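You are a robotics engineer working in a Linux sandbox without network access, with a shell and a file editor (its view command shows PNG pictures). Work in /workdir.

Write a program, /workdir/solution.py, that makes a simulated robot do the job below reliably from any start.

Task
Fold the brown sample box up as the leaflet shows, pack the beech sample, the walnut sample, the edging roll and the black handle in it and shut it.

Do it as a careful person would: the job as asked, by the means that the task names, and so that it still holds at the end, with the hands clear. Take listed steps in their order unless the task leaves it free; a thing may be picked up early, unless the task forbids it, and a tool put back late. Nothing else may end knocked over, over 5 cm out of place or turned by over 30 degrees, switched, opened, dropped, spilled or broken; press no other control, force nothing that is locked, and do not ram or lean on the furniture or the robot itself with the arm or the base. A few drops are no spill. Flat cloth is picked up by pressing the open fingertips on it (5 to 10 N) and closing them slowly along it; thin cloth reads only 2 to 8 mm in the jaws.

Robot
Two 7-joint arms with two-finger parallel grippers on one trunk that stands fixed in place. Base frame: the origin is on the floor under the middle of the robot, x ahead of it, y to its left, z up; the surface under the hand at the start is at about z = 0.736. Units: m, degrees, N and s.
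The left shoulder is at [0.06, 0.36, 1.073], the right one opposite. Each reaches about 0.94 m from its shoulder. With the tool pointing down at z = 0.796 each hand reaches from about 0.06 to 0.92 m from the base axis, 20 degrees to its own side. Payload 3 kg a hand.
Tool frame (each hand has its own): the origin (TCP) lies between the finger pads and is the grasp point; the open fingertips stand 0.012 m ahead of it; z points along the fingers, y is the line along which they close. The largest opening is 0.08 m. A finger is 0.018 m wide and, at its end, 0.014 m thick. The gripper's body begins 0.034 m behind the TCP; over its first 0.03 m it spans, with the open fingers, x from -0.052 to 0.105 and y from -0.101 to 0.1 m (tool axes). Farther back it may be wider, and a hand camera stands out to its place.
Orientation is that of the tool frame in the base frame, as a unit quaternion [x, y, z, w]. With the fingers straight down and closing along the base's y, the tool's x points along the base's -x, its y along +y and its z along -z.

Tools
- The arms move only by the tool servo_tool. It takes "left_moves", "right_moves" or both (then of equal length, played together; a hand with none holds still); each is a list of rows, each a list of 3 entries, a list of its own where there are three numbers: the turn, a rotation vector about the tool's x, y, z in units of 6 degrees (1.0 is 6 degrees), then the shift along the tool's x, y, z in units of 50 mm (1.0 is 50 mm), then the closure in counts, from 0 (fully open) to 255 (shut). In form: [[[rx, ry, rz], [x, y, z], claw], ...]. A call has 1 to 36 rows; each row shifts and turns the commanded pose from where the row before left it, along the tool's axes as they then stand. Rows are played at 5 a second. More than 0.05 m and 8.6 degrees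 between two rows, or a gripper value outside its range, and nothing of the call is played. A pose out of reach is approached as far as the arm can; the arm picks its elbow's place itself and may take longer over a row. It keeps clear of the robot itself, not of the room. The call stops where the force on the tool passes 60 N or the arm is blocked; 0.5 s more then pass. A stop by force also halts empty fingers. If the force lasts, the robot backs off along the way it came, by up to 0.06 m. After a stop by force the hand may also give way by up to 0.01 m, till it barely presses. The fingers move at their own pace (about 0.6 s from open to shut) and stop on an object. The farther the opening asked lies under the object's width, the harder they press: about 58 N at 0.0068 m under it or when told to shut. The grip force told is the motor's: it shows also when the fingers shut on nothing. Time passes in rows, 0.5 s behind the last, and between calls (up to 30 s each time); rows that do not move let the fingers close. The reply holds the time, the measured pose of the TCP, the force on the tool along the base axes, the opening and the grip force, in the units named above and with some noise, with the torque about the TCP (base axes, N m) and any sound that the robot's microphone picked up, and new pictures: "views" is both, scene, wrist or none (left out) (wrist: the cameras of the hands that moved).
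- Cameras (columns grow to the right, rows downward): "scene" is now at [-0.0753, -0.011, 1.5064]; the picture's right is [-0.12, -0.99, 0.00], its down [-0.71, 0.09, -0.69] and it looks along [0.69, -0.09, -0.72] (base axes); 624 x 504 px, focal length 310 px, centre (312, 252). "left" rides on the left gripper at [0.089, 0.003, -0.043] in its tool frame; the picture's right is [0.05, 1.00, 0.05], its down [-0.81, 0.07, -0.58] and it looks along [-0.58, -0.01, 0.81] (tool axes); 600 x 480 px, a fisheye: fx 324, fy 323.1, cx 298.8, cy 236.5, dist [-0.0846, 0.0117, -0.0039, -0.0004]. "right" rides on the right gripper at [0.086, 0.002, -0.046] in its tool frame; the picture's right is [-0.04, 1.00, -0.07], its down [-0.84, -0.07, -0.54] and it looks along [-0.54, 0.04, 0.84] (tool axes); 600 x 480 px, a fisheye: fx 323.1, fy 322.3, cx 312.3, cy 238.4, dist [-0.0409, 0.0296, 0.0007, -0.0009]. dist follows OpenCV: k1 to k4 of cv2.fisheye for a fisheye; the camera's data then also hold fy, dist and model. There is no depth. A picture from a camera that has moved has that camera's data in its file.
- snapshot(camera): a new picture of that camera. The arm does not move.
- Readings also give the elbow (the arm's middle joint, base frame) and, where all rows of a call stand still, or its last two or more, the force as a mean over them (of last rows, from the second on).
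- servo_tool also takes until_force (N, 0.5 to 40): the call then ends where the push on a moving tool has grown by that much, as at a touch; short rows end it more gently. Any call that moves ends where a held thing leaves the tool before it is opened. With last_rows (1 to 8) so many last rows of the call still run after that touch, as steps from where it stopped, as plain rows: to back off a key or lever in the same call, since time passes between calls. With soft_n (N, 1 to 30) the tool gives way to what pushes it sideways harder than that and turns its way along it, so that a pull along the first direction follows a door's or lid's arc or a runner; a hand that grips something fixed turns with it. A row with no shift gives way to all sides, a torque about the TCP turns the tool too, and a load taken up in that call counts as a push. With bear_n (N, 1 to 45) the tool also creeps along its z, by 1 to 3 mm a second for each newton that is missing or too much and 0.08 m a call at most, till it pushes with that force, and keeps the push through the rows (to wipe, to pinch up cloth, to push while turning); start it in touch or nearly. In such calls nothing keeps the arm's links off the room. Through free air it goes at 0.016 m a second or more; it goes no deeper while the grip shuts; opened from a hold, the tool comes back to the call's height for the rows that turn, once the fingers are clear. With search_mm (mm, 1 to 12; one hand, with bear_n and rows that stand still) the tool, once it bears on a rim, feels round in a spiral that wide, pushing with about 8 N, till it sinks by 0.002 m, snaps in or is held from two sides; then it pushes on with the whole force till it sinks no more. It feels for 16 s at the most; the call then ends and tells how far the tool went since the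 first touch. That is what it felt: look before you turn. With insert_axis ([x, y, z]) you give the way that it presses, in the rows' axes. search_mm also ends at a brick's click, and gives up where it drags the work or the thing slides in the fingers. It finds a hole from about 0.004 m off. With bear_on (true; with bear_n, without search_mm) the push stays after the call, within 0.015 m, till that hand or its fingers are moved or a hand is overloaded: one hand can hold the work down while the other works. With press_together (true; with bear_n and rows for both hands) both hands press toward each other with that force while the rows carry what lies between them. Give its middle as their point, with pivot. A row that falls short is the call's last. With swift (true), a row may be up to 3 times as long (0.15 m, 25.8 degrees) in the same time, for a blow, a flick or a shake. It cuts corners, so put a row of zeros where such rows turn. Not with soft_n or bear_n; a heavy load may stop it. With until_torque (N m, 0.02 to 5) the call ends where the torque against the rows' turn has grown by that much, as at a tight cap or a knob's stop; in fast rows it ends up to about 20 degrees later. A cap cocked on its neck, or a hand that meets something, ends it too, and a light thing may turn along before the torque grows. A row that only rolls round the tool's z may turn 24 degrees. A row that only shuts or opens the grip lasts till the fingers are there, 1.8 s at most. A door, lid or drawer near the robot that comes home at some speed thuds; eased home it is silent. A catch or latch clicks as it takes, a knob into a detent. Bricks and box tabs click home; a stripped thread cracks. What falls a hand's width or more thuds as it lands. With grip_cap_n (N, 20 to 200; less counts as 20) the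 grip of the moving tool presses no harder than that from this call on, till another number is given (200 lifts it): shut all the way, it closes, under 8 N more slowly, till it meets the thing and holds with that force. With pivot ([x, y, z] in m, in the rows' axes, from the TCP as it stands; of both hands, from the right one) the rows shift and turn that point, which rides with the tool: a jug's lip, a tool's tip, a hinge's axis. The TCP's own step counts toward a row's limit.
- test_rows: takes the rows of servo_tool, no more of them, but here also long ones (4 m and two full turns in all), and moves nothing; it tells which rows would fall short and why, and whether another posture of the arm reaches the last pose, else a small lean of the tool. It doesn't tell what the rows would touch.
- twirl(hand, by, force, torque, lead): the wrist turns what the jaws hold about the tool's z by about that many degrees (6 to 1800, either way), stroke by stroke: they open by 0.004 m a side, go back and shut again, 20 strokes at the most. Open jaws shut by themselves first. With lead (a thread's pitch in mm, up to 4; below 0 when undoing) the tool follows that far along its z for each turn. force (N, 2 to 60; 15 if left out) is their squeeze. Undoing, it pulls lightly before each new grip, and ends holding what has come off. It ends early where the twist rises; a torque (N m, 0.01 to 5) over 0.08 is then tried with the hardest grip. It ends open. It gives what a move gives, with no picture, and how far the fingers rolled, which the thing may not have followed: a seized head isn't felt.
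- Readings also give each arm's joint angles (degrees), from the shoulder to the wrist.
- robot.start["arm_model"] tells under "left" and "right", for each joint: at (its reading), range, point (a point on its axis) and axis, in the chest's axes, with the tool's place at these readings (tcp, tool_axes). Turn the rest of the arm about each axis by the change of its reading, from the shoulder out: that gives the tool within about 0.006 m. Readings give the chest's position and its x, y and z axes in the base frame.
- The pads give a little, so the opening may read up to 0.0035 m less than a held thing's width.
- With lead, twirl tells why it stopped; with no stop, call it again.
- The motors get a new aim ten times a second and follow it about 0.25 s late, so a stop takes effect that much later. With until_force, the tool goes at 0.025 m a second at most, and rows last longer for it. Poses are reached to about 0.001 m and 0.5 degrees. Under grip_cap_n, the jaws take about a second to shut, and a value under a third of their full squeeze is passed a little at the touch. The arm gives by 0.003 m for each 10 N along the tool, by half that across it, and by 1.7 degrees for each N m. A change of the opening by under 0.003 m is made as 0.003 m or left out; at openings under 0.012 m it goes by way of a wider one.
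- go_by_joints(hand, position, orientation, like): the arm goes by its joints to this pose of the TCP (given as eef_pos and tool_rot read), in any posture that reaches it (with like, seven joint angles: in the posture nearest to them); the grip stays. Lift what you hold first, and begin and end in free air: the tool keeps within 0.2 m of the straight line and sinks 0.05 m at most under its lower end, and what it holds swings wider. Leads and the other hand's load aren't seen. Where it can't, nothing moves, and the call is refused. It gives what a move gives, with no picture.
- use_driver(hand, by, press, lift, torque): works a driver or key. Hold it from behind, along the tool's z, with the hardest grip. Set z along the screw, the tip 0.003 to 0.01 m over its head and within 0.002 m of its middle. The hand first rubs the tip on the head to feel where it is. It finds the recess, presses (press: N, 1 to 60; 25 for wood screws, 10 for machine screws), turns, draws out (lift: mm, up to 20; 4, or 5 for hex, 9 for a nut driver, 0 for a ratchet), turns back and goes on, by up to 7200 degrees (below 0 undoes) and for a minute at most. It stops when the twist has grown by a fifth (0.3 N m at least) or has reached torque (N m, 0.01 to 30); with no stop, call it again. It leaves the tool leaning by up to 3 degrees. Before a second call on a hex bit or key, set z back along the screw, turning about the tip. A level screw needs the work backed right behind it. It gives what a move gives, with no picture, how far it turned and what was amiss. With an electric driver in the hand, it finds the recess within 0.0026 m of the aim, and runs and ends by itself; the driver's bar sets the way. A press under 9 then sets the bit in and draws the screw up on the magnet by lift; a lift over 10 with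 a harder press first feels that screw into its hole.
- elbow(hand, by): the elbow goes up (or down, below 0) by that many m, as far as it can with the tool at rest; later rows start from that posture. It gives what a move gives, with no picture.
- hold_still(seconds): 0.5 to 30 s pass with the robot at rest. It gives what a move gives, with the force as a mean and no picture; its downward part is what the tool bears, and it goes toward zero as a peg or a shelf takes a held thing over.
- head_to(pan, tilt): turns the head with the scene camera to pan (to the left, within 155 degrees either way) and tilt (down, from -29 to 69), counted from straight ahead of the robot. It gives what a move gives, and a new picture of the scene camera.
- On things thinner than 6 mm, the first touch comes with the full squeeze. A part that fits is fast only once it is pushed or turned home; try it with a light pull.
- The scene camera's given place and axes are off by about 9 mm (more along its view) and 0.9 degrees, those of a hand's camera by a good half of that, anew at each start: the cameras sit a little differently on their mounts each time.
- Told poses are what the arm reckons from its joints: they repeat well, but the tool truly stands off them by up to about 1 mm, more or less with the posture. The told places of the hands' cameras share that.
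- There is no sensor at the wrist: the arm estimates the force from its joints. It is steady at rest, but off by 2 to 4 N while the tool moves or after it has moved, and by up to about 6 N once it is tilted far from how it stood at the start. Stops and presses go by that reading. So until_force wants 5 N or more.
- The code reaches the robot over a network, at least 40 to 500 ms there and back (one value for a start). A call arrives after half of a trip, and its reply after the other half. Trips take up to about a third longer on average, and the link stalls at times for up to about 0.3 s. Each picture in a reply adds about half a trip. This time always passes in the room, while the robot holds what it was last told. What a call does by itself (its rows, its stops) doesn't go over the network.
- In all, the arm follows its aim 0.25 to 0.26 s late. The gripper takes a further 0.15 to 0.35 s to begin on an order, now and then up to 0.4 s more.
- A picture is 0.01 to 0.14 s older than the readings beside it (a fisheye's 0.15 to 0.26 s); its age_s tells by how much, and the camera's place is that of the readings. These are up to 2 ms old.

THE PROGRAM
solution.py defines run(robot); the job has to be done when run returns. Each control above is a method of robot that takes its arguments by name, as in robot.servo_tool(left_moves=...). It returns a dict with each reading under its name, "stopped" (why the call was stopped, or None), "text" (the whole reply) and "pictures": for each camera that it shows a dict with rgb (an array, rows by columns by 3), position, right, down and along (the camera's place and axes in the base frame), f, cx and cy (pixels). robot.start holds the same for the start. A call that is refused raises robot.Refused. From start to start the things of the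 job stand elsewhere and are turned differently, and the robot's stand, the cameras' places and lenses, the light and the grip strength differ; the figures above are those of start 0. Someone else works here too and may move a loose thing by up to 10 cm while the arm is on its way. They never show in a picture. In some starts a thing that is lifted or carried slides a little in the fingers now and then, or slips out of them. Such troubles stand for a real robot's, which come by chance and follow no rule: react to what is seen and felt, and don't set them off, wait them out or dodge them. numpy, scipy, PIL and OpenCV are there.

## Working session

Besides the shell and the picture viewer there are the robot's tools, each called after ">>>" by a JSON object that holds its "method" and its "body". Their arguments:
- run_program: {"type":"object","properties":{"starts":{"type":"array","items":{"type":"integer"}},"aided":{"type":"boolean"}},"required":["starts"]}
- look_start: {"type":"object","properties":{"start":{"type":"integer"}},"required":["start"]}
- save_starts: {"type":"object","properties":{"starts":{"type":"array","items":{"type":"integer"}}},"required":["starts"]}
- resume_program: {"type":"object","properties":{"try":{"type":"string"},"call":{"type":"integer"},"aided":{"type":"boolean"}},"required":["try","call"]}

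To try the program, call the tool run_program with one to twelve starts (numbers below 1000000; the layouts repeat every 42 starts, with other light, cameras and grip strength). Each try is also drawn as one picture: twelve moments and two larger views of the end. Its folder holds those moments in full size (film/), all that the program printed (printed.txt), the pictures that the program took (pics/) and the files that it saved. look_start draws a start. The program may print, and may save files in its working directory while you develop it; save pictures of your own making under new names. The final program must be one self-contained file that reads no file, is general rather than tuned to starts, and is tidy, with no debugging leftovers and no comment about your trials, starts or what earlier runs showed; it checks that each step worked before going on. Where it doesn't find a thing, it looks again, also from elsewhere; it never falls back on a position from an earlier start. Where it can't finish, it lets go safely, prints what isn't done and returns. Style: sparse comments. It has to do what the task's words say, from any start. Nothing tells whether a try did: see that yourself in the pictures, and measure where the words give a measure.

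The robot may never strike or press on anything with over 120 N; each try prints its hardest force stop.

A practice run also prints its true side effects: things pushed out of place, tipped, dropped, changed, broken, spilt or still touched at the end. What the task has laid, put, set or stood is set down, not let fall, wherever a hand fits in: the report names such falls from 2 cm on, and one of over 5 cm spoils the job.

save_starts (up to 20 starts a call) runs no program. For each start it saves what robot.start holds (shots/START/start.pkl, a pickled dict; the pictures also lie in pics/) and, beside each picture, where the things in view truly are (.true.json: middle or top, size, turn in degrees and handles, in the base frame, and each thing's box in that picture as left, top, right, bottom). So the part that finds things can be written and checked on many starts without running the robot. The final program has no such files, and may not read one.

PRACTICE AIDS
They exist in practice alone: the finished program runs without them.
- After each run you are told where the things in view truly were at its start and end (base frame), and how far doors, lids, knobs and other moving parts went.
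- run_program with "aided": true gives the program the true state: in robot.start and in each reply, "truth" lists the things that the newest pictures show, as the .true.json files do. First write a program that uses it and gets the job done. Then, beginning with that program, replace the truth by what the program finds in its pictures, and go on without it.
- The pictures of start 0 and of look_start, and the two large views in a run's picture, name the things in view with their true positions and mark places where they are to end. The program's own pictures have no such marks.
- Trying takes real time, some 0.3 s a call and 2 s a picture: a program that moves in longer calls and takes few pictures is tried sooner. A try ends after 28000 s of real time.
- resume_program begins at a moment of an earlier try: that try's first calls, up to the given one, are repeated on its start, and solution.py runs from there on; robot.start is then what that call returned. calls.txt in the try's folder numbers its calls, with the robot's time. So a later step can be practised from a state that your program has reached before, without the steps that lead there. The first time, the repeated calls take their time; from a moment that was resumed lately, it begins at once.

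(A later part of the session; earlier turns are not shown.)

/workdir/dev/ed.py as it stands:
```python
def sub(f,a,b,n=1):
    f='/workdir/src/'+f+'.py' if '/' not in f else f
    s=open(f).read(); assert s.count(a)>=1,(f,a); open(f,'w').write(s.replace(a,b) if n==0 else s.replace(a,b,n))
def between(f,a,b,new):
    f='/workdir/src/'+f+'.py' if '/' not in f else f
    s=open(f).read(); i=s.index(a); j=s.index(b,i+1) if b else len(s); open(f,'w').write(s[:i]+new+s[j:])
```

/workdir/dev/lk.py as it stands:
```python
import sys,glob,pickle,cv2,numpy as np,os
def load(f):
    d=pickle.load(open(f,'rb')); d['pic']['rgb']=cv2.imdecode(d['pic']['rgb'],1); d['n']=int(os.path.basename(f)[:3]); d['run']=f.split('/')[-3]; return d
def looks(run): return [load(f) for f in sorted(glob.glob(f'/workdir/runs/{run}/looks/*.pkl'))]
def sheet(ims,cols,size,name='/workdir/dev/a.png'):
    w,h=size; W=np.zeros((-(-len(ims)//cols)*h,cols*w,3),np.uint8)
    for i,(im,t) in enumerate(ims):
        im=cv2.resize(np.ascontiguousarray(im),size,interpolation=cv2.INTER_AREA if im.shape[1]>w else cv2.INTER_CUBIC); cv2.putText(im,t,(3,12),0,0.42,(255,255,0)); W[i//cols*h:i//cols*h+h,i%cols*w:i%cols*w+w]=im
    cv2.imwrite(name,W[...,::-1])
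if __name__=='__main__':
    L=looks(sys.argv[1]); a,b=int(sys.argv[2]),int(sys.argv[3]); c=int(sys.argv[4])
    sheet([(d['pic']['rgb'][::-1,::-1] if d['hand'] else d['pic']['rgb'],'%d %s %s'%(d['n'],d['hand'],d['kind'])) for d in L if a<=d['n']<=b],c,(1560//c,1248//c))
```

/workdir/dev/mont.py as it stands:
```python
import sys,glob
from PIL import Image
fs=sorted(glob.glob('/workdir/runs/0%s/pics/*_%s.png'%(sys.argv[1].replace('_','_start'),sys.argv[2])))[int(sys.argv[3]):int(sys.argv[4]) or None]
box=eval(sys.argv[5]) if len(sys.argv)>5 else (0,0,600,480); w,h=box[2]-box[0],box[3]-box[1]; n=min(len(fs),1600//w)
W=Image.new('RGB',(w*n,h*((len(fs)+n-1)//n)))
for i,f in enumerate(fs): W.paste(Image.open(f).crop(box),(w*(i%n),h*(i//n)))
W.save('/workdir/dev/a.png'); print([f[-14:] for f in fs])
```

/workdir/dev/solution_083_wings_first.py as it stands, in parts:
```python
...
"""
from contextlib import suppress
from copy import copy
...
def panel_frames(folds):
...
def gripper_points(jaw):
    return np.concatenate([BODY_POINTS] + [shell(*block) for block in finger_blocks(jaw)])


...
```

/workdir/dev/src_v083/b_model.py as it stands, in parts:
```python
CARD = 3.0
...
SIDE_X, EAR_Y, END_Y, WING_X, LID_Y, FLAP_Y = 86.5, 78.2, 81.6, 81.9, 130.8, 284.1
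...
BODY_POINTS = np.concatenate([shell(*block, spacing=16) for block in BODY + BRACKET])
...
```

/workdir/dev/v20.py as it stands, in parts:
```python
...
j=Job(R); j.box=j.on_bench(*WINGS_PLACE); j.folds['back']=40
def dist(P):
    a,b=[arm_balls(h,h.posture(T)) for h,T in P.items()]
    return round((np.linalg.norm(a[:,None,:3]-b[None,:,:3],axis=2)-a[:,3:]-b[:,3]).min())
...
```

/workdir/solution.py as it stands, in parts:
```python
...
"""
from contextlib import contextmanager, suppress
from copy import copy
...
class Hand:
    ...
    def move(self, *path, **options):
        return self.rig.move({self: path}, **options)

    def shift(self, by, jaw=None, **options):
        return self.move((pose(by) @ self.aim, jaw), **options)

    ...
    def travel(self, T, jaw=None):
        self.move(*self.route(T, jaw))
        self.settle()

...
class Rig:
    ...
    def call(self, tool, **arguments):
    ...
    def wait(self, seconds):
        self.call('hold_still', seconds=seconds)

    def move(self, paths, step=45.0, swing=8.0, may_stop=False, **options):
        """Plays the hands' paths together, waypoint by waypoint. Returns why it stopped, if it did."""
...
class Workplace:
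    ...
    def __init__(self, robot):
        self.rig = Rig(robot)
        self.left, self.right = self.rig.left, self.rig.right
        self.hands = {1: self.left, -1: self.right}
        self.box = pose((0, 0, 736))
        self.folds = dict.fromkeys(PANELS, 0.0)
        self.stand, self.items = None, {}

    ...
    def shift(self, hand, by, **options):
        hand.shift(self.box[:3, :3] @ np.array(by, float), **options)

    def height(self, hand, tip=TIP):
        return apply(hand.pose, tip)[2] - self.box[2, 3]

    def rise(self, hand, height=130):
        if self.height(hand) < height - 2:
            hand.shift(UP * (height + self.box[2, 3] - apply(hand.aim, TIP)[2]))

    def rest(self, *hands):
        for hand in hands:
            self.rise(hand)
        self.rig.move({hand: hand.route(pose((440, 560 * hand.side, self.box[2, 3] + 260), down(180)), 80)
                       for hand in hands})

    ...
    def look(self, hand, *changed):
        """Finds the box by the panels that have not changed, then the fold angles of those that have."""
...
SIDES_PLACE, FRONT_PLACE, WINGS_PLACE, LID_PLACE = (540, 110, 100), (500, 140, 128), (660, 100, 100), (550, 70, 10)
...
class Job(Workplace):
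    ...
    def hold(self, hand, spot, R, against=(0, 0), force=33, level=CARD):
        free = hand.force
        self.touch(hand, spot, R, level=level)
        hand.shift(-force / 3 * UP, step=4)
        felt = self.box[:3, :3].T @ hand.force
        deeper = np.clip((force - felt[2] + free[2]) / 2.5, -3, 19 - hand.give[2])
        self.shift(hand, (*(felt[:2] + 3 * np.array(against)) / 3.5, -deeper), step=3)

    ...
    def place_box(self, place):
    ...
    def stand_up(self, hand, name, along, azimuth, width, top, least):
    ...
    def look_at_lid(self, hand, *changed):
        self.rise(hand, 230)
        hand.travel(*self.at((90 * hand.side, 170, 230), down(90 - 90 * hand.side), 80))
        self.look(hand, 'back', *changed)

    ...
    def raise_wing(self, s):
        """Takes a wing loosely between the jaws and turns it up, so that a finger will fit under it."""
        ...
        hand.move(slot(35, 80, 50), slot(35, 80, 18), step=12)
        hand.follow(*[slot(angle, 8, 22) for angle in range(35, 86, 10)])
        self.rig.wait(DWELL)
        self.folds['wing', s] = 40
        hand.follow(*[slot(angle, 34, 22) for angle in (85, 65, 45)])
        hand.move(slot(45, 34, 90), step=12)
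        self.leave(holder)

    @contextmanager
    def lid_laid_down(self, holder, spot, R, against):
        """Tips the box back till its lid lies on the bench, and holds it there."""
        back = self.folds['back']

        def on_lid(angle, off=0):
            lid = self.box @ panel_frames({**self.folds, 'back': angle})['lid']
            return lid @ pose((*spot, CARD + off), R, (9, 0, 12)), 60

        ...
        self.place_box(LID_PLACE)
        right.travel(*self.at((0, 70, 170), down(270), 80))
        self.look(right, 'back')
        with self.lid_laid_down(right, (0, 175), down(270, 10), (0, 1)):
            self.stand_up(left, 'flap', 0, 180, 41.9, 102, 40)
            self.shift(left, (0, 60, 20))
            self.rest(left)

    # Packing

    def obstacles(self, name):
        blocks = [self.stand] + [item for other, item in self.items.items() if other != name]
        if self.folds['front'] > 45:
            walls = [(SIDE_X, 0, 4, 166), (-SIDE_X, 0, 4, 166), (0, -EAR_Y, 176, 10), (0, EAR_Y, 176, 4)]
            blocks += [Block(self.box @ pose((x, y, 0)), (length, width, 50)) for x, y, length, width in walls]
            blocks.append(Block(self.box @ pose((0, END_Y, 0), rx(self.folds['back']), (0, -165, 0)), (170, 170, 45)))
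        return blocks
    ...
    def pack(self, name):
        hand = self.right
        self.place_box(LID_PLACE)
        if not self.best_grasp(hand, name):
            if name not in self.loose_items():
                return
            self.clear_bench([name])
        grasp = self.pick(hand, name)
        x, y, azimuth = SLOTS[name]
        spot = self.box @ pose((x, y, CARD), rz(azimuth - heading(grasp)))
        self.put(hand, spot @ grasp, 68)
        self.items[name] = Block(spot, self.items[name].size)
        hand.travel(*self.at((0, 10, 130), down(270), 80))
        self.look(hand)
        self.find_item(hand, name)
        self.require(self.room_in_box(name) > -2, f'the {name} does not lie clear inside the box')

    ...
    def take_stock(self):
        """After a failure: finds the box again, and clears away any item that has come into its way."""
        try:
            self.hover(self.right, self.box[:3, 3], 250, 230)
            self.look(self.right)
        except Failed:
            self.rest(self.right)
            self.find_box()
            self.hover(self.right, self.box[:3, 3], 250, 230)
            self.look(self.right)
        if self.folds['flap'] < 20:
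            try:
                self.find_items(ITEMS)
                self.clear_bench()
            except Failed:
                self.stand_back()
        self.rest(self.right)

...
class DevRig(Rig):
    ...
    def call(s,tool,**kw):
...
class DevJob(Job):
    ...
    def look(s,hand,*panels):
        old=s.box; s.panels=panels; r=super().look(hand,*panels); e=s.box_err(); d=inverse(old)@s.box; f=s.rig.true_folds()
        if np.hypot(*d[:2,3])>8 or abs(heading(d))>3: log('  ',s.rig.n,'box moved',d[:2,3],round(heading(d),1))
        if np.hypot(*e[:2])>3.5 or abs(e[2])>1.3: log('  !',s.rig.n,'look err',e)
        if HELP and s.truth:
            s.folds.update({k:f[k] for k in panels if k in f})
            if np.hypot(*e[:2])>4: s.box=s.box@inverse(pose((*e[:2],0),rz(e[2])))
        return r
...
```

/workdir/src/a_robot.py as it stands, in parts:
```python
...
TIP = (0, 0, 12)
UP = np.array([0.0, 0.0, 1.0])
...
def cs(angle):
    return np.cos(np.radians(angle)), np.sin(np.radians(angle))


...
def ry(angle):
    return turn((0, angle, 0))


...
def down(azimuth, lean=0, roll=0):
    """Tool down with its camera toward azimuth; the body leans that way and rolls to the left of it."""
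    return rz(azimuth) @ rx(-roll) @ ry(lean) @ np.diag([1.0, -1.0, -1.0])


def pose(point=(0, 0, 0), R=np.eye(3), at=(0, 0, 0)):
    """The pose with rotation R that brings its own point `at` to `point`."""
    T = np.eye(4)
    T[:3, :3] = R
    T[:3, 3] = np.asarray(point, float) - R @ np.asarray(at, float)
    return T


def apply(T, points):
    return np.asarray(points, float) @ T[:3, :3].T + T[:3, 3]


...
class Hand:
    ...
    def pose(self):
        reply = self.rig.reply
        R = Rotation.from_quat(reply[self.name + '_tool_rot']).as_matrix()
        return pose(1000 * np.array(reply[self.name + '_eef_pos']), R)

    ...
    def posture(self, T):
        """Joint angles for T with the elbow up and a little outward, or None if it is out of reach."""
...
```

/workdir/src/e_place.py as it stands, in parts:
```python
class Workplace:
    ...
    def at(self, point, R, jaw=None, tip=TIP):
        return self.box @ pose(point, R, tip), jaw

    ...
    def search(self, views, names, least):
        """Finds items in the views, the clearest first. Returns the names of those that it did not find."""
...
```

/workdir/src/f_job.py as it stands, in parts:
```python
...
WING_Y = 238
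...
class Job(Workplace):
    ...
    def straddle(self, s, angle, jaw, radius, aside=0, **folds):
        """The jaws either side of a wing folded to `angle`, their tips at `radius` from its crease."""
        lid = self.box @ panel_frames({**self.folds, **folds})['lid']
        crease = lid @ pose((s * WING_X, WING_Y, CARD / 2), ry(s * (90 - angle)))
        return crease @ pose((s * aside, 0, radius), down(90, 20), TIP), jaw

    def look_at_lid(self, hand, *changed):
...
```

```bash
cd /workdir; cat dev/v15.py; cat > dev/v21.py <<'EOF'
from v20 import *
j.folds['back']=0
def under(back, lid=0, lift=0, off=0, out=0):
    angle = np.interp(back, (10, 35), (54, 25))
    c, s = cs(angle)
    T, jaw = j.straddle(-1, angle, 80, 42 * c - 22 + out, 42 * s - 40 + off, back=back, lid=lid)
    return pose(lift * UP) @ T
print(j.right.model['range'].T)
for a in [(-2,0,48,10,90),(-2,0,48),(16,3)]+[(b,b/8) for b in range(20,91,5)]+[(90,0),(60,0),(36,0,0,0,65)]:
    T=under(*a); print(a,j.right.posture(T),T[:3,3],100*T[:3,2])
EOF
cd dev; python3 v21.py
```

```text
import sys,glob; sys.path[:0]=['/workdir','/workdir/dev']
exec(''.join(open(f).read() for f in sorted(glob.glob('/workdir/src/[a-y]_*.py'))))
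from lk import *
np.set_printoptions(precision=2,suppress=True,linewidth=220)
def mkview(d):
    hidden=[]
    for n,(P,g) in d['poses'].items():
        blocks=finger_blocks(g)+([] if n==d['hand'] else BODY+BRACKET)
        hidden+=[apply(P,shell(*np.add(b,(-4,4)),spacing=30)) for b in blocks]
    return View(d['pic'],d['mount'],hidden)
class W(Job):
    def __init__(s,d): s.box=d['box']; s.folds=dict(d['folds']); s.v=mkview(d)
    def view(s,h=None): return s.v
if __name__=='__main__':
  for r in sorted(glob.glob('/workdir/runs/0[5-9]*')):
    fs=sorted(glob.glob(r+'/looks/*.pkl'))
    if not fs: continue
    d=load(fs[-1])
    if 'shut' not in d['stage'] or d['folds']['lid']!=90 or 'mount' not in d: continue
    w=W(d)
    try: v=w.look(None)
    except Failed: print(r,'failed'); continue
    t=d['T']; tr=t.get('brown sample box lid',{}).get('now',0)+t.get('brown sample box back wall',{}).get('now',0)
    edge=trace([(-80,FLAP_Y+1.5),(80,FLAP_Y+1.5)],0,6)
    sides=np.r_[trace([(-83.4,220),(-83.4,FLAP_Y)],0,4),trace([(83.4,FLAP_Y),(83.4,220)],0,4)]
    A=range(66,94,2)
    s2=[agreement(v.contours,moved(w.box@panel_frames({**w.folds,'lid':a})['lid'],sides)).mean() for a in A]
    rim=np.r_[trace([(-SIDE_X,-70),(-SIDE_X,0)],WALL+1.5,4,True),trace([(SIDE_X,-70),(SIDE_X,0)],WALL+1.5,4,True)]
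    print(r[14:],'%.0f'%tr,np.array(s2))
[[-164.  -99. -164.    6. -164.  -33. -209.]
 [ 164.   99.  164.  174.  164.  179.  119.]]
(-2, 0, 48, 10, 90) [ 13.  10.  23. 144. 119.  20. -85.] [444. -87. 862.] [ 27.  61. -75.]
(-2, 0, 48) [  13.   27.   26.  132.  143.   16. -111.] [436. -26. 795.] [ 27.  61. -75.]
(16, 3) [ 10.  26.  28. 134.  90.  22. -48.] [451. -26. 806.] [ -1.  65. -76.]
(20, 2.5) [  7.  25.  28. 134.  87.  27. -43.] [457. -26. 818.] [ -5.  70. -72.]
(25, 3.125) [  2.  24.  29. 133.  83.  34. -35.] [467. -27. 833.] [ -9.  75. -66.]
(30, 3.75) [ -1.  25.  30. 132.  80.  40. -28.] [479. -28. 848.] [-12.  80. -59.]
(35, 4.375) [ -5.  26.  31. 130.  79.  44. -21.] [492. -28. 861.] [-14.  84. -52.]
(40, 5.0) [ -7.  27.  32. 128.  72.  46. -11.] [504. -26. 870.] [-19.  83. -52.]
(45, 5.625) [ -9.  29.  34. 124.  66.  49.  -1.] [517. -24. 878.] [-24.  82. -52.]
(50, 6.25) [-11.  31.  35. 120.  60.  51.   9.] [530. -22. 885.] [-29.  81. -51.]
(55, 6.875) [-11.  34.  35. 116.  55.  55.  17.] [545. -19. 891.] [-33.  81. -49.]
(60, 7.5) [-11.  37.  35. 111.  50.  59.  25.] [559. -17. 895.] [-38.  80. -47.]
(65, 8.125) [-11.  41.  35. 105.  47.  63.  33.] [574. -14. 898.] [-42.  79. -44.]
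(70, 8.75) [-11.  45.  35.  99.  44.  67.  40.] [589. -11. 899.] [-47.  78. -41.]
(75, 9.375) [-10.  50.  35.  93.  41.  71.  47.] [604.  -9. 899.] [-50.  78. -38.]
(80, 10.0) [-9. 54. 35. 85. 39. 76. 54.] [619.  -6. 897.] [-54.  77. -34.]
(85, 10.625) [-8. 60. 35. 78. 37. 81. 61.] [634.  -3. 894.] [-57.  76. -30.]
(90, 11.25) [-6. 65. 35. 69. 36. 86. 68.] [649.  -1. 890.] [-60.  76. -26.]
(90, 0) [-9. 56. 35. 83. 38. 77. 55.] [628.  -4. 898.] [-54.  77. -34.]
(60, 0) [-11.  33.  35. 116.  56.  54.  15.] [545. -19. 892.] [-32.  81. -49.]
(36, 0, 0, 0, 65) [-11.  22.  29. 132.  75.  49. -23.] [513. -84. 880.] [-11.  85. -52.]
```

```bash
cd /workdir; cat > /tmp/e.py <<'EOF'
import sys; sys.path.insert(0,'/workdir/dev')
from ed import *
f='f_job.py'
sub(f,'''        lid = self.box @ panel_frames({**self.folds, **folds})['lid']
        crease = lid @ pose((s * WING_X, WING_Y, CARD / 2), ry(s * (90 - angle)))
        return crease @ pose((s * aside, 0, radius), down(90, 20), TIP), jaw
''','''        folds = {**self.folds, **folds}
        crease = self.box @ panel_frames(folds)['lid'] @ pose((s * WING_X, WING_Y, CARD / 2), ry(s * (90 - angle)))
        return crease @ pose((s * aside, 0, radius), down(90, min(20, 0.7 * folds['back'] - 3)), TIP), jaw
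''')
EOF
cat dev/ed.py; python3 /tmp/e.py; cd dev; python3 v21.py | head -10
```

```text
def sub(f,a,b,n=1):
    f='/workdir/src/'+f+'.py' if '/' not in f else f
    s=open(f).read(); assert s.count(a)>=1,(f,a); open(f,'w').write(s.replace(a,b) if n==0 else s.replace(a,b,n))
def between(f,a,b,new):
    f='/workdir/src/'+f+'.py' if '/' not in f else f
    s=open(f).read(); i=s.index(a); j=s.index(b,i+1) if b else len(s); open(f,'w').write(s[:i]+new+s[j:])
[[-164.  -99. -164.    6. -164.  -33. -209.]
 [ 164.   99.  164.  174.  164.  179.  119.]]
(-2, 0, 48, 10, 90) [ 13.  10.  23. 144. 119.  20. -85.] [444. -87. 862.] [ 27.  61. -75.]
(-2, 0, 48) [  13.   27.   26.  132.  143.   16. -111.] [436. -26. 795.] [ 27.  61. -75.]
(16, 3) [ 10.  26.  28. 134.  90.  22. -48.] [451. -26. 806.] [ -1.  65. -76.]
(20, 2.5) [  7.  25.  28. 134.  87.  27. -43.] [457. -26. 818.] [ -5.  70. -72.]
(25, 3.125) [  2.  24.  29. 133.  83.  34. -35.] [467. -27. 833.] [ -9.  75. -66.]
(30, 3.75) [ -1.  25.  30. 132.  80.  40. -28.] [479. -28. 848.] [-12.  80. -59.]
(35, 4.375) [ -5.  26.  31. 130.  79.  44. -21.] [492. -28. 861.] [-14.  84. -52.]
(40, 5.0) [ -7.  27.  32. 128.  72.  46. -11.] [504. -26. 870.] [-19.  83. -52.]Traceback (most recent call last):
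  File "/tmp/e.py", line 4, in <module>
    sub(f,'''        lid = self.box @ panel_frames({**self.folds, **folds})['lid']
    ~~~^^^^^^^^^^^^^^^^^^^^^^^^^^^^^^^^^^^^^^^^^^^^^^^^^^^^^^^^^^^^^^^^^^^^^^^^^^^
            crease = lid @ pose((s * WING_X, WING_Y, CARD / 2), ry(s * (90 - angle)))
            ^^^^^^^^^^^^^^^^^^^^^^^^^^^^^^^^^^^^^^^^^^^^^^^^^^^^^^^^^^^^^^^^^^^^^^^^^
    ...<3 lines>...
            return crease @ pose((s * aside, 0, radius), down(90, min(20, 0.7 * folds['back'] - 3)), TIP), jaw
            ^^^^^^^^^^^^^^^^^^^^^^^^^^^^^^^^^^^^^^^^^^^^^^^^^^^^^^^^^^^^^^^^^^^^^^^^^^^^^^^^^^^^^^^^^^^^^^^^^^
    ''')
    ^^^^
  File "/workdir/dev/ed.py", line 3, in sub
    s=open(f).read(); assert s.count(a)>=1,(f,a); open(f,'w').write(s.replace(a,b) if n==0 else s.replace(a,b,n))
      ~~~~^^^
FileNotFoundError: [Errno 2] No such file or directory: '/workdir/src/f_job.py.py'
```

```bash
cd /workdir; cp -r src dev/src_v098; sed -i "s/f='f_job.py'/f='f_job'/" /tmp/e.py; python3 /tmp/e.py; cd dev; cat >> v21.py <<'EOF'
H=j.at((SIDE_X,-45,30),down(90,-17))[0]
for a in [(-2,0,48,10,90),(-2,0,48,10),(-2,0,48),(16,3),(25,3),(35,4)]:
    T=under(*a); P=apply(T,gripper_points(80)); print(a,'arms',dist({j.left:pose(UP*(a[2] if len(a)>2 else 0))@H,j.right:T}),'body z',(P[:len(BODY_POINTS),2]-736).min().round(),'finger z',(P[len(BODY_POINTS):,2]-736).min().round())
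EOF
python3 v21.py | sed -n '2,9p;22,40p'
```

```text
 [ 164.   99.  164.  174.  164.  179.  119.]]
(-2, 0, 48, 10, 90) [  5.  12.  23. 142.  62.  35. -39.] [449. -86. 862.] [-15.  57. -81.]
(-2, 0, 48) [ 10.  27.  27. 134.  69.  24. -44.] [441. -26. 795.] [-15.  57. -81.]
(16, 3) [  5.  28.  28. 132.  67.  32. -31.] [453. -26. 805.] [-22.  65. -73.]
(20, 2.5) [  3.  27.  28. 132.  71.  35. -32.] [459. -26. 817.] [-20.  70. -68.]
(25, 3.125) [  0.  26.  29. 132.  74.  39. -30.] [468. -27. 833.] [-19.  76. -63.]
(30, 3.75) [ -2.  26.  30. 131.  78.  42. -26.] [479. -28. 848.] [-16.  80. -58.]
(35, 4.375) [ -5.  26.  31. 130.  79.  44. -21.] [492. -28. 861.] [-14.  84. -52.]
(60, 0) [-11.  33.  35. 116.  56.  54.  15.] [545. -19. 892.] [-32.  81. -49.]
(36, 0, 0, 0, 65) [-11.  22.  29. 132.  75.  49. -23.] [513. -84. 880.] [-11.  85. -52.]
(-2, 0, 48, 10, 90) arms 269 body z 94.0 finger z 85.0
(-2, 0, 48, 10) arms 220 body z 21.0 finger z 12.0
(-2, 0, 48) arms 217 body z 27.0 finger z 18.0
(16, 3) arms 218 body z 24.0 finger z 24.0
(25, 3) arms 235 body z 40.0 finger z 48.0
(35, 4) arms 254 body z 61.0 finger z 76.0
```

```bash
cd /workdir; grep -H "box moved" runs/0[5-9]*/log.txt | python3 -c "
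import sys,re
for l in sys.stdin:
    m=re.search(r'\[\s*(\S+)\s+(\S+)\s*\]',l); 
    if m and (float(m.group(1))**2+float(m.group(2))**2)**.5>22: print(l.strip())
" | head -30; grep -H "not seen" -A1 runs/0[5-9]*/log.txt | grep "see " | cut -c1-100 | head -30
```

```text
runs/052_start0/log.txt:   5 box moved [551.  12.] 82.0
runs/052_start0/log.txt:   50 box moved [-25.   -2.3] 2.5
runs/052_start11/log.txt:   5 box moved [554.3 129.2] 42.9
runs/052_start3/log.txt:   5 box moved [545.9 100. ] -13.8
runs/052_start5/log.txt:   5 box moved [589.  85.] 146.0
runs/053_start2/log.txt:   112 box moved [48.4 77.9] -0.5
runs/053_start2/log.txt:   121 box moved [36.5 61.7] -0.4
runs/054_start23/log.txt:   75 box moved [-48.5  31.4] -0.3
runs/057_start65/log.txt:   209 box moved [-48.2  29.2] -0.4
runs/067_start123/log.txt:   264 box moved [ 61.  -44.4] 9.7
runs/067_start123/log.txt:   289 box moved [-14.2  94.4] -0.3
runs/067_start123/log.txt:   313 box moved [ 14.9 -91.8] 0.5
runs/067_start123/log.txt:   323 box moved [ 4.3 73.7] 0.1
runs/067_start123/log.txt:   359 box moved [ -4.5 -73.2] 0.2
runs/067_start123/log.txt:   369 box moved [-1.7 53.1] 2.7
runs/067_start125/log.txt:   368 box moved [-11.2 147. ] 0.3
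runs/067_start125/log.txt:   391 box moved [   7.8 -126.2] 2.6
runs/067_start125/log.txt:   415 box moved [-11.9  81.4] -0.4
runs/067_start125/log.txt:   439 box moved [ 13.7 -90.9] 0.2
runs/067_start125/log.txt:   449 box moved [-11.7  72.6] -0.2
runs/067_start149/log.txt:   62 box moved [-42.8  24.7] 0.0
runs/080_start191/log.txt:   61 box moved [-44.5  23.9] -0.6
runs/082_start191/log.txt:   111 box moved [-39.9  23. ] 0.8
runs/094_start190/log.txt:   426 box moved [-69.9 -12.5] -8.1
runs/098_start300/log.txt:   545 box moved [ -0.2 -40.7] 0.5
runs/098_start309/log.txt:   571 box moved [  5.3 -30. ] -0.2
runs/055_start2/log.txt-  ! 565 see black handle err [13. -6.] 0
runs/055_start3/log.txt-  ! 457 see walnut sample err [43.6 58.9] 3
runs/055_start3/log.txt-  ! 463 see walnut sample err [43.6 58.9] 3
runs/055_start9/log.txt-  ! 52 see beech sample err [ 56.5 -60.3] 0
runs/055_start9/log.txt-  ! 58 see beech sample err [ 56.5 -60.3] 0
runs/057_start47/log.txt-  ! 472 see edging roll err [ -15.2 -149.8] 0
runs/057_start59/log.txt-  ! 93 see edging roll err [35.2 23.2] 0
runs/057_start66/log.txt-  ! 528 see edging roll err [ 49.6 -34. ] 0
runs/057_start67/log.txt-  ! 76 see beech sample err [40.7 39. ] 22
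runs/059_start100/log.txt-  ! 489 see edging roll err [60.6  8.5] 0
runs/059_start100/log.txt-  ! 495 see edging roll err [60.6  8.5] 0
runs/059_start106/log.txt-  ! 434 see beech sample err [29.6 -3.3] 4
runs/059_start106/log.txt-  ! 484 see beech sample err [-178.4  172.3] -36
runs/059_start106/log.txt-  ! 534 see beech sample err [-178.4  172.3] -36
runs/059_start106/log.txt-  ! 584 see beech sample err [-178.4  172.3] -36
runs/059_start91/log.txt-  ! 454 see edging roll err [-24.8  63.6] 0
runs/066_start116/log.txt-  ! 467 see walnut sample err [218.9  -5. ] -4
runs/067_start122/log.txt-  ! 74 see walnut sample err [24.5 56.6] 2
runs/067_start122/log.txt-  ! 80 see walnut sample err [24.5 56.6] 2
runs/067_start149/log.txt-  ! 412 see beech sample err [-69.1  38.8] 2
runs/067_start149/log.txt-  ! 418 see beech sample err [-69.1  38.8] 2
runs/078_start127/log.txt-  ! 475 see beech sample err [11.1 63.8] -1
runs/078_start127/log.txt-  ! 481 see beech sample err [11.1 63.8] -1
runs/078_start138/log.txt-  ! 481 see beech sample err [ 2.9 79.7] 8
runs/078_start138/log.txt-  ! 487 see beech sample err [ 2.9 79.7] 8
runs/079_start180/log.txt-  ! 520 see edging roll err [ 84.2 -56. ] 0
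runs/079_start180/log.txt-  ! 526 see edging roll err [ 84.2 -56. ] 0
runs/079_start184/log.txt-  ! 436 see beech sample err [ 61.9 -16.6] -1
runs/079_start184/log.txt-  ! 442 see beech sample err [ 61.9 -16.6] -1
runs/080_start153/log.txt-  ! 779 see walnut sample err [-39.2  22.5] 0
```

```bash
cd /workdir; cat > /tmp/e.py <<'EOF'
import sys; sys.path.insert(0,'/workdir/dev')
from ed import *
f='f_job'
between(f,'    @contextmanager','    # Packing','''    def lay_lid_down(self, holder, spot, R, against):
        """Tips the box back till its lid lies on the bench, and holds it there."""
        def on_lid(angle, off=0):
            lid = self.box @ panel_frames({**self.folds, 'back': angle})['lid']
            return lid @ pose((*spot, CARD + off), R, (9, 0, 12)), 60

        back = self.folds['back']
        holder.travel(*on_lid(back, 90))
        holder.move(on_lid(back, 12), step=20)
        self.tipped, self.folds['back'] = back, 0
        holder.move(*map(on_lid, np.linspace(back, 4, 8)), step=8)
        self.hold(holder, spot, R, against)

    def tip_forward(self, hand):
        """Nudges the tipped box upright by its back ears, while the back wall comes up against the fingertips."""
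        R = down(90 if self.yaw > 75 else 270)
        self.rise(hand, 130, step=12)
        hand.travel(*self.at((0, 126, 130), R, 80))
        hand.move(*[self.at((0, y, z), R) for y, z in ((126, 20), (99, 20), (96, 55), (90, 130))], step=8)
        self.tipped, self.folds['back'] = 0, self.tipped

    def fold_wing(self, s):
        hand, holder, name = self.hands[s], self.hands[-s], ('wing', s)
        spot, R = ((68, 208), down(0, 18)) if s < 0 else ((-45, 168), down(180, 15))
        self.place_box(WINGS_PLACE)
        self.rest(holder)
        self.look_at_lid(hand, name)
        if self.folds[name] < 26:
            self.raise_wing(s)
        self.rest(hand)
        self.look_at_lid(holder)
        self.lay_lid_down(holder, spot, R, (s, 0))
        self.stand_up(hand, name, 240 + 5 * s, 90, 42.1, 158, 80)
        self.rest(hand)
        self.tip_forward(holder)

    def fold_flap(self):
        left, right = self.left, self.right
        self.place_box(LID_PLACE)
        right.travel(*self.at((0, 70, 170), down(270), 80))
        self.look(right, 'back')
        self.lay_lid_down(right, (0, 175), down(270, 10), (0, 1))
        self.stand_up(left, 'flap', 0, 180, 41.9, 102, 40)
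        self.shift(left, (0, 60, 20))
        self.rest(left)
        self.tip_forward(right)
        self.look_inside()

    def look_inside(self):
        self.right.travel(*self.at((0, 10, 130), down(270), 80))
        self.look(self.right)

''')
sub(f,'''        hand.travel(*self.at((0, 10, 130), down(270), 80))
        self.look(hand)
''','''        self.look_inside()
''')
sub(f,'''into its way."""
        try:
''','''into its way."""
        if self.tipped:
            self.tip_forward(self.right)
        try:
''')
sub('e_place','''    def rise(self, hand, height=130):
        if self.height(hand) < height - 2:
            hand.shift(UP * (height + self.box[2, 3] - apply(hand.aim, TIP)[2]))''','''    def rise(self, hand, height=130, **options):
        if self.height(hand) < height - 2:
            hand.shift(UP * (height + self.box[2, 3] - apply(hand.aim, TIP)[2]), **options)''')
sub('e_place','''        self.stand, self.items = None, {}''','''        self.tipped = 0
        self.stand, self.items = None, {}''')
sub('a_robot','import contextmanager, suppress','import suppress')
EOF
python3 /tmp/e.py; dev/build "RETRY=False; UNTIL=13"; cat >> solution.py <<'EOF'
class X(DevJob):
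    def tip_forward(self, hand):
        def snap(): self.rig.call('snapshot',camera='scene'); self.rig.wait(0.5)
        R = down(90 if self.yaw > 75 else 270)
        self.rise(hand, 130, step=12); snap()
        hand.travel(*self.at((0, 126, 130), R, 80)); snap()
        for y, z in ((126, 20), (99, 20), (96, 55), (90, 130)): hand.move(self.at((0, y, z), R), step=8); snap()
        self.tipped, self.folds['back'] = 0, self.tipped
DEVJOB=X
EOF
```

```text
(no output)
```

>>> {"method": "resume_program", "body": {"try": "098_start309", "call": 294, "aided": true}}

```text
start 309: the program ran to its end; ended at 1236 s after 283 calls; force stops 0; side effects: none; picture: runs/100_start309/film.png
truly, at the start (base frame, m): brown sample box middle [0.558, 0.191, 0.742], turned -29.0 degrees; beech sample middle [0.653, -0.187, 0.749], turned -7.0 degrees; brown sample box inside top [0.558, 0.192, 0.743], turned -29.0 degrees; walnut sample middle [0.643, -0.276, 0.749], turned 162.0 degrees; edging roll middle [0.685, -0.089, 0.749], turned -175.0 degrees; black handle middle [0.718, -0.299, 0.746], turned -28.0 degrees; brown sample box right side middle [0.655, 0.137, 0.742], turned to 0.0 degrees (shut 90.0, open 0.0); brown sample box right back ear middle [0.706, 0.229, 0.742], turned to 0.0 degrees (shut 90.0, open 0.0); brown sample box back wall middle [0.609, 0.284, 0.742], turned to -0.0 degrees (shut 90.0, open 0.0); brown sample box right front ear middle [0.602, 0.043, 0.742], turned to -0.0 degrees (shut 90.0, open 0.0); brown sample box right lid wing middle [0.748, 0.326, 0.742], turned to 0.0 degrees (shut 90.0, open 0.0); brown sample box front wall middle [0.506, 0.098, 0.742], turned to -0.0 degrees (shut 90.0, open 0.0);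 leaflet middle [0.921, 0.149, 0.873], turned -102.0 degrees; brown sample box lid middle [0.658, 0.372, 0.742], turned to 0.0 degrees (shut 90.0, open 0.0); brown sample box wall top middle [0.492, 0.073, 0.742], turned to -0.0 degrees (shut 90.0, open 0.0); brown sample box left side middle [0.46, 0.245, 0.742], turned to 0.0 degrees (shut 90.0, open 0.0)
truly, at the end (base frame, m): brown sample box middle [0.548, 0.068, 0.742], turned 10.0 degrees; beech sample middle [0.532, 0.105, 0.752], turned 12.0 degrees; brown sample box inside top [0.548, 0.07, 0.743], turned 10.0 degrees; walnut sample middle [0.643, -0.276, 0.749], turned 162.0 degrees; edging roll middle [0.721, -0.095, 0.749], turned 118.0 degrees; black handle middle [0.718, -0.299, 0.746], turned -28.0 degrees; brown sample box wall top middle [0.561, -0.009, 0.791], turned to 90.4 degrees (shut 90.0, open 0.0); brown sample box inner wall middle [0.561, -0.005, 0.767], turned to 88.8 degrees (shut 90.0, open 0.0); brown sample box right side middle [0.633, 0.083, 0.766], turned to 91.5 degrees (shut 90.0, open 0.0); brown sample box left side middle [0.464, 0.054, 0.766], turned to 91.1 degrees (shut 90.0, open 0.0); brown sample box front wall middle [0.562, -0.013, 0.766], turned to 89.4 degrees (shut 90.0, open 0.0); brown sample box left back ear middle [0.478, 0.135, 0.766], turned to 91.2 degrees (shut 90.0, open 0.0); brown sample box right back ear middle [0.593, 0.155, 0.765], turned to 90.7 degrees (shut 90.0, open 0.0); brown sample box back wall middle [0.531, 0.169, 0.755], turned to 32.0 degrees (shut 90.0, open 0.0); brown sample box lid middle [0.517, 0.254, 0.808], turned to -0.0 degrees (shut 90.0, open 0.0); brown sample box right lid wing middle [0.598, 0.26, 0.826], turned to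 91.5 degrees (shut 90.0, open 0.0)
truly, parts that move: brown sample box right side turns from 90 (shut) to 0 (open) degrees: 0 at the start, 0 to 154.9 on the way, 91.5 at the end; brown sample box right back ear turns from 90 (shut) to 0 (open) degrees: 0 at the start, -59.3 to 154 on the way, 90.7 at the end; brown sample box back wall turns from 90 (shut) to 0 (open) degrees: -0 at the start, -1.4 to 44.1 on the way, 32 at the end; brown sample box right front ear turns from 90 (shut) to 0 (open) degrees: -0 at the start, -59.3 to 148.8 on the way, 89.6 at the end; brown sample box right lid wing turns from 90 (shut) to 0 (open) degrees: 0 at the start, 0 to 154.1 on the way, 91.5 at the end; brown sample box front wall turns from 90 (shut) to 0 (open) degrees: -0 at the start, -0 to 90.9 on the way, 89.4 at the end; brown sample box lid turns from 90 (shut) to 0 (open) degrees: 0 at the start, -2.5 to 9.7 on the way, -0 at the end; brown sample box wall top turns from 90 (shut) to 0 (open) degrees: -0 at the start, -0 to 98.1 on the way, 90.4 at the end
```

```bash
cd /workdir; cat runs/100_*/log.txt; dev/t 100_309 318 328 200; grep -E "snap|tip_forward" runs/100_*/trace.txt | grep -E "box|=|:e"
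```

```text
resumed /workdir/runs/098_start309/ck_8.pkl
9  the back wall c333 t732
10  the lid wings c408 t895 wing-=2/1
11  the lid wings c485 t1057 back=30/31 wing+=2/0 back=32/31 back=34/35
12 g the lid flap c553 t1192 back=30/32 flap=54/60
13 e beech sample c577 t1233
real 564
396 tip_forward servo t879 l:e 1.4 -0.3 -0.7
399 tip_forward servo t884 back=31 box 1 -2 2 y-0 t0
476 tip_forward servo t1045 back=31 box -0 -1 2 y0 t1
541 tip_forward servo t1177 box -0 0 1 y0 t0awk: fatal: cannot open file `/workdir/runs/0100_start309/trace.txt' for reading: No such file or directory
```

```bash
cd /workdir; cat dev/t; head -20 dev/s.py; grep -n "runs/0" dev/*.py dev/t dev/r | cut -c1-120 | head -20; awk '$1>=385 && $1<=408' runs/100_*/trace.txt; python3 - <<'EOF'
import glob
from PIL import Image
fs=sorted(glob.glob('/workdir/runs/100_start309/pics/*_scene.png'))[-18:]
fs=[f for i,f in enumerate(fs) if i%6 in (0,2,3,4)]
W=Image.new('RGB',(1600,1000))
for i,f in enumerate(fs): W.paste(Image.open(f).crop((130,130,370,330)).resize((400,333),Image.LANCZOS),(400*(i%4),333*(i//4)))
W.save('dev/a.png')
EOF
```

```text
#!/bin/bash
awk -v a=$2 -v b=$3 '$1>=a && $1<=b && !($2=="view" && NF==4)' /workdir/runs/0${1/_/_start}/trace.txt | sed 's/ servo t[0-9]*//' | cut -c1-${4:-130}
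import sys; sys.path.insert(0,'/workdir/dev')
from lk import *
ims=[]
for a in sys.argv[1:]:
    r,k=a.split(':'); r='0'+r.replace('_','_start'); fs=sorted(glob.glob(f'/workdir/runs/{r}/looks/*.pkl')); f=min(fs,key=lambda f:abs(int(f[-7:-4])-int(k))); d=load(f)
    ims.append((d['pic']['rgb'][::-1,::-1] if d['hand'] else d['pic']['rgb'],'%s %d %s'%(r,d['n'],d['kind'])))
    print(r,d['n'],[(t['name'][:4],np.round(1000*np.array(t['centre'])).tolist(),t.get('tilt')) for t in d['truth'] or [] if t['name'] in('beech sample','walnut sample','edging roll','black handle')],d['hand'] and (d['poses'][d['hand']][0][:3,3].round(),round(d['poses'][d['hand']][1])))
sheet(ims,min(3,len(ims)),(520,416))
dev/mont.py:3:fs=sorted(glob.glob('/workdir/runs/0%s/pics/*_%s.png'%(sys.argv[1].replace('_','_start'),sys.argv[2])))[in
dev/v11.py:8:for r in sorted(glob.glob('/workdir/runs/05[5-9]*')):
dev/v12.py:8:for r in sorted(glob.glob('/workdir/runs/05[5-9]*')):
dev/v13.py:4:for r in sorted(map(os.path.basename,glob.glob('/workdir/runs/05[3-7]*'))):
dev/v15.py:15:  for r in sorted(glob.glob('/workdir/runs/0[5-9]*')):
dev/v16.py:19:    R=sum(Pool(4).map(one,sorted(glob.glob('/workdir/runs/06[67]*')+glob.glob('/workdir/runs/07[89]*'))),[
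dev/v17.py:5:for r in sorted(glob.glob('/workdir/runs/0[5-9]*')):
dev/v3.py:3:RUNS=[os.path.basename(r) for r in sorted(glob.glob('/workdir/runs/05[34]_*')) if 'start18' not in r]
dev/t:2:awk -v a=$2 -v b=$3 '$1>=a && $1<=b && !($2=="view" && NF==4)' /workdir/runs/0${1/_/_start}/trace.txt | sed 's/ 
385 fold_over servo t857
386 view hold_ t858
387 view snaps t858
388 rise servo t861
389 rest servo t864 r:e -0.7 0.5 -0.6
390 rise servo t868 l:e 1.0 0.7 0.6 l:F 1 -1 2
391 snap snaps t868
392 snap hold_ t870
393 travel servo t873
394 snap snaps t873
395 snap hold_ t876
396 tip_forward servo t879 l:e 1.4 -0.3 -0.7
397 snap snaps t879
398 snap hold_ t882
399 tip_forward servo t884 back=31 box 1 -2 2 y-0 t0
400 snap snaps t884
401 snap hold_ t886
402 tip_forward servo t888
403 snap snaps t888
404 snap hold_ t890
405 tip_forward servo t893
406 snap snaps t893
407 snap hold_ t895
408 run hold_ t897
```

View /workdir/dev/a.png

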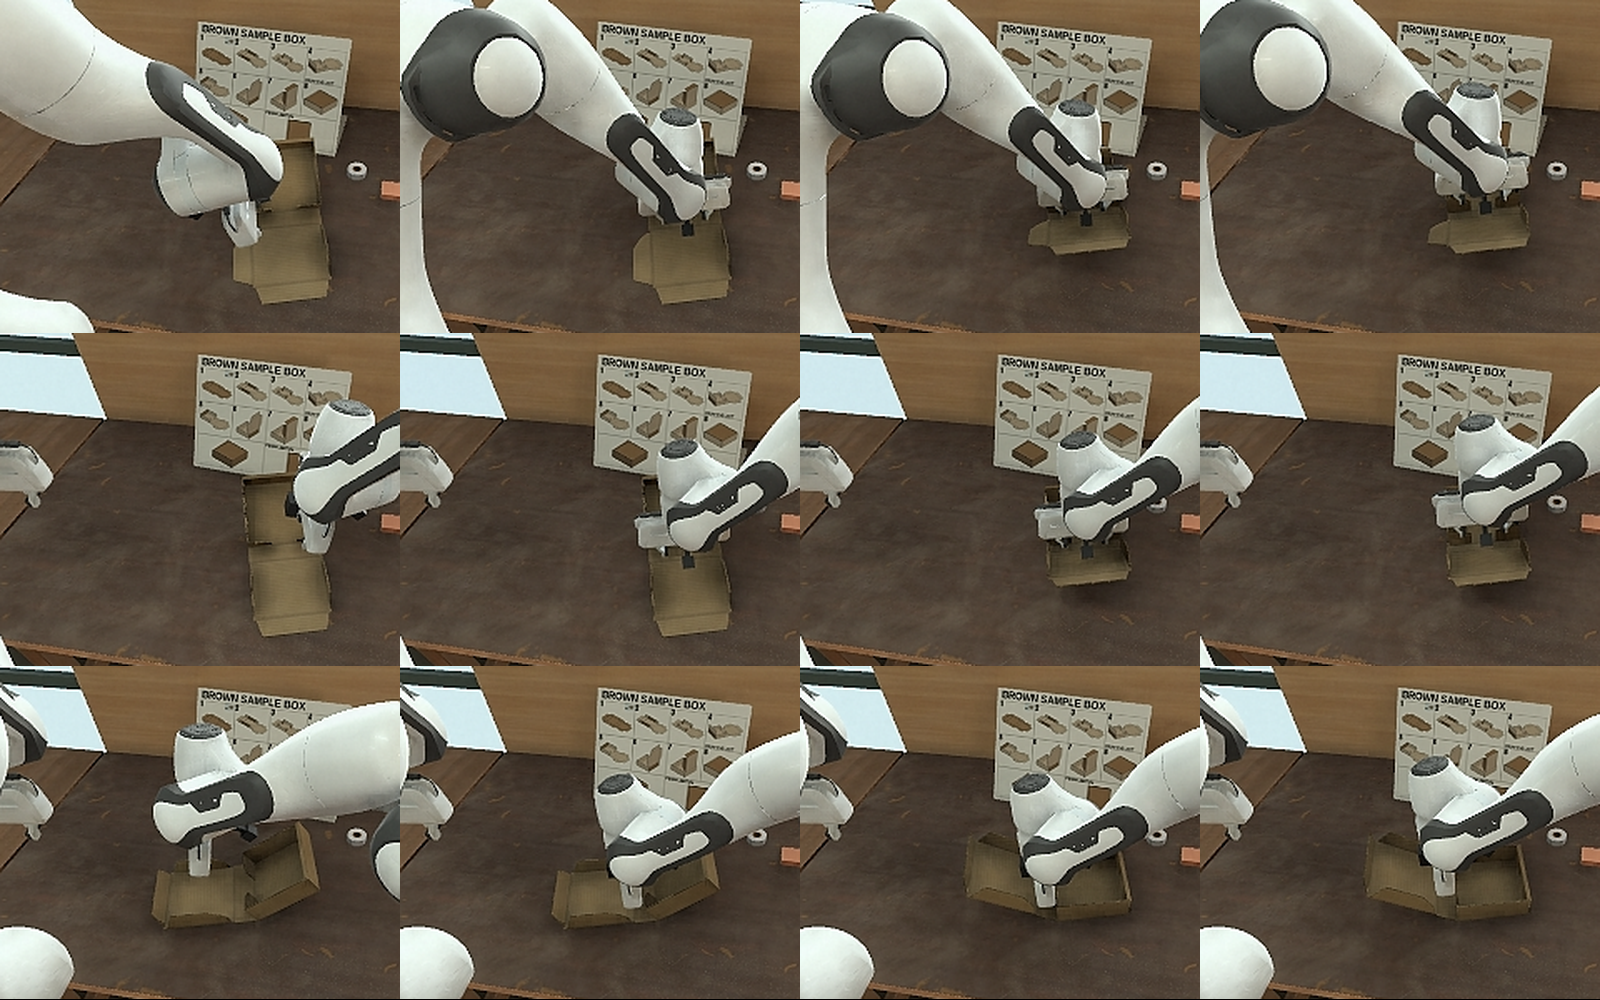

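```bash
cd /workdir; sed -i 's/((126, 20), (99, 20), (96, 55)/((126, 18), (99, 14), (96, 55)/' src/f_job.py; sed -i 's#runs/0\${1#runs/${1#' dev/t; sed -i "s/r='0'+r.replace/r=r.replace/" dev/s.py; sed -i 's#runs/0%s#runs/%s#' dev/mont.py; dev/build "RETRY=True"
```

```text
(no output)
```

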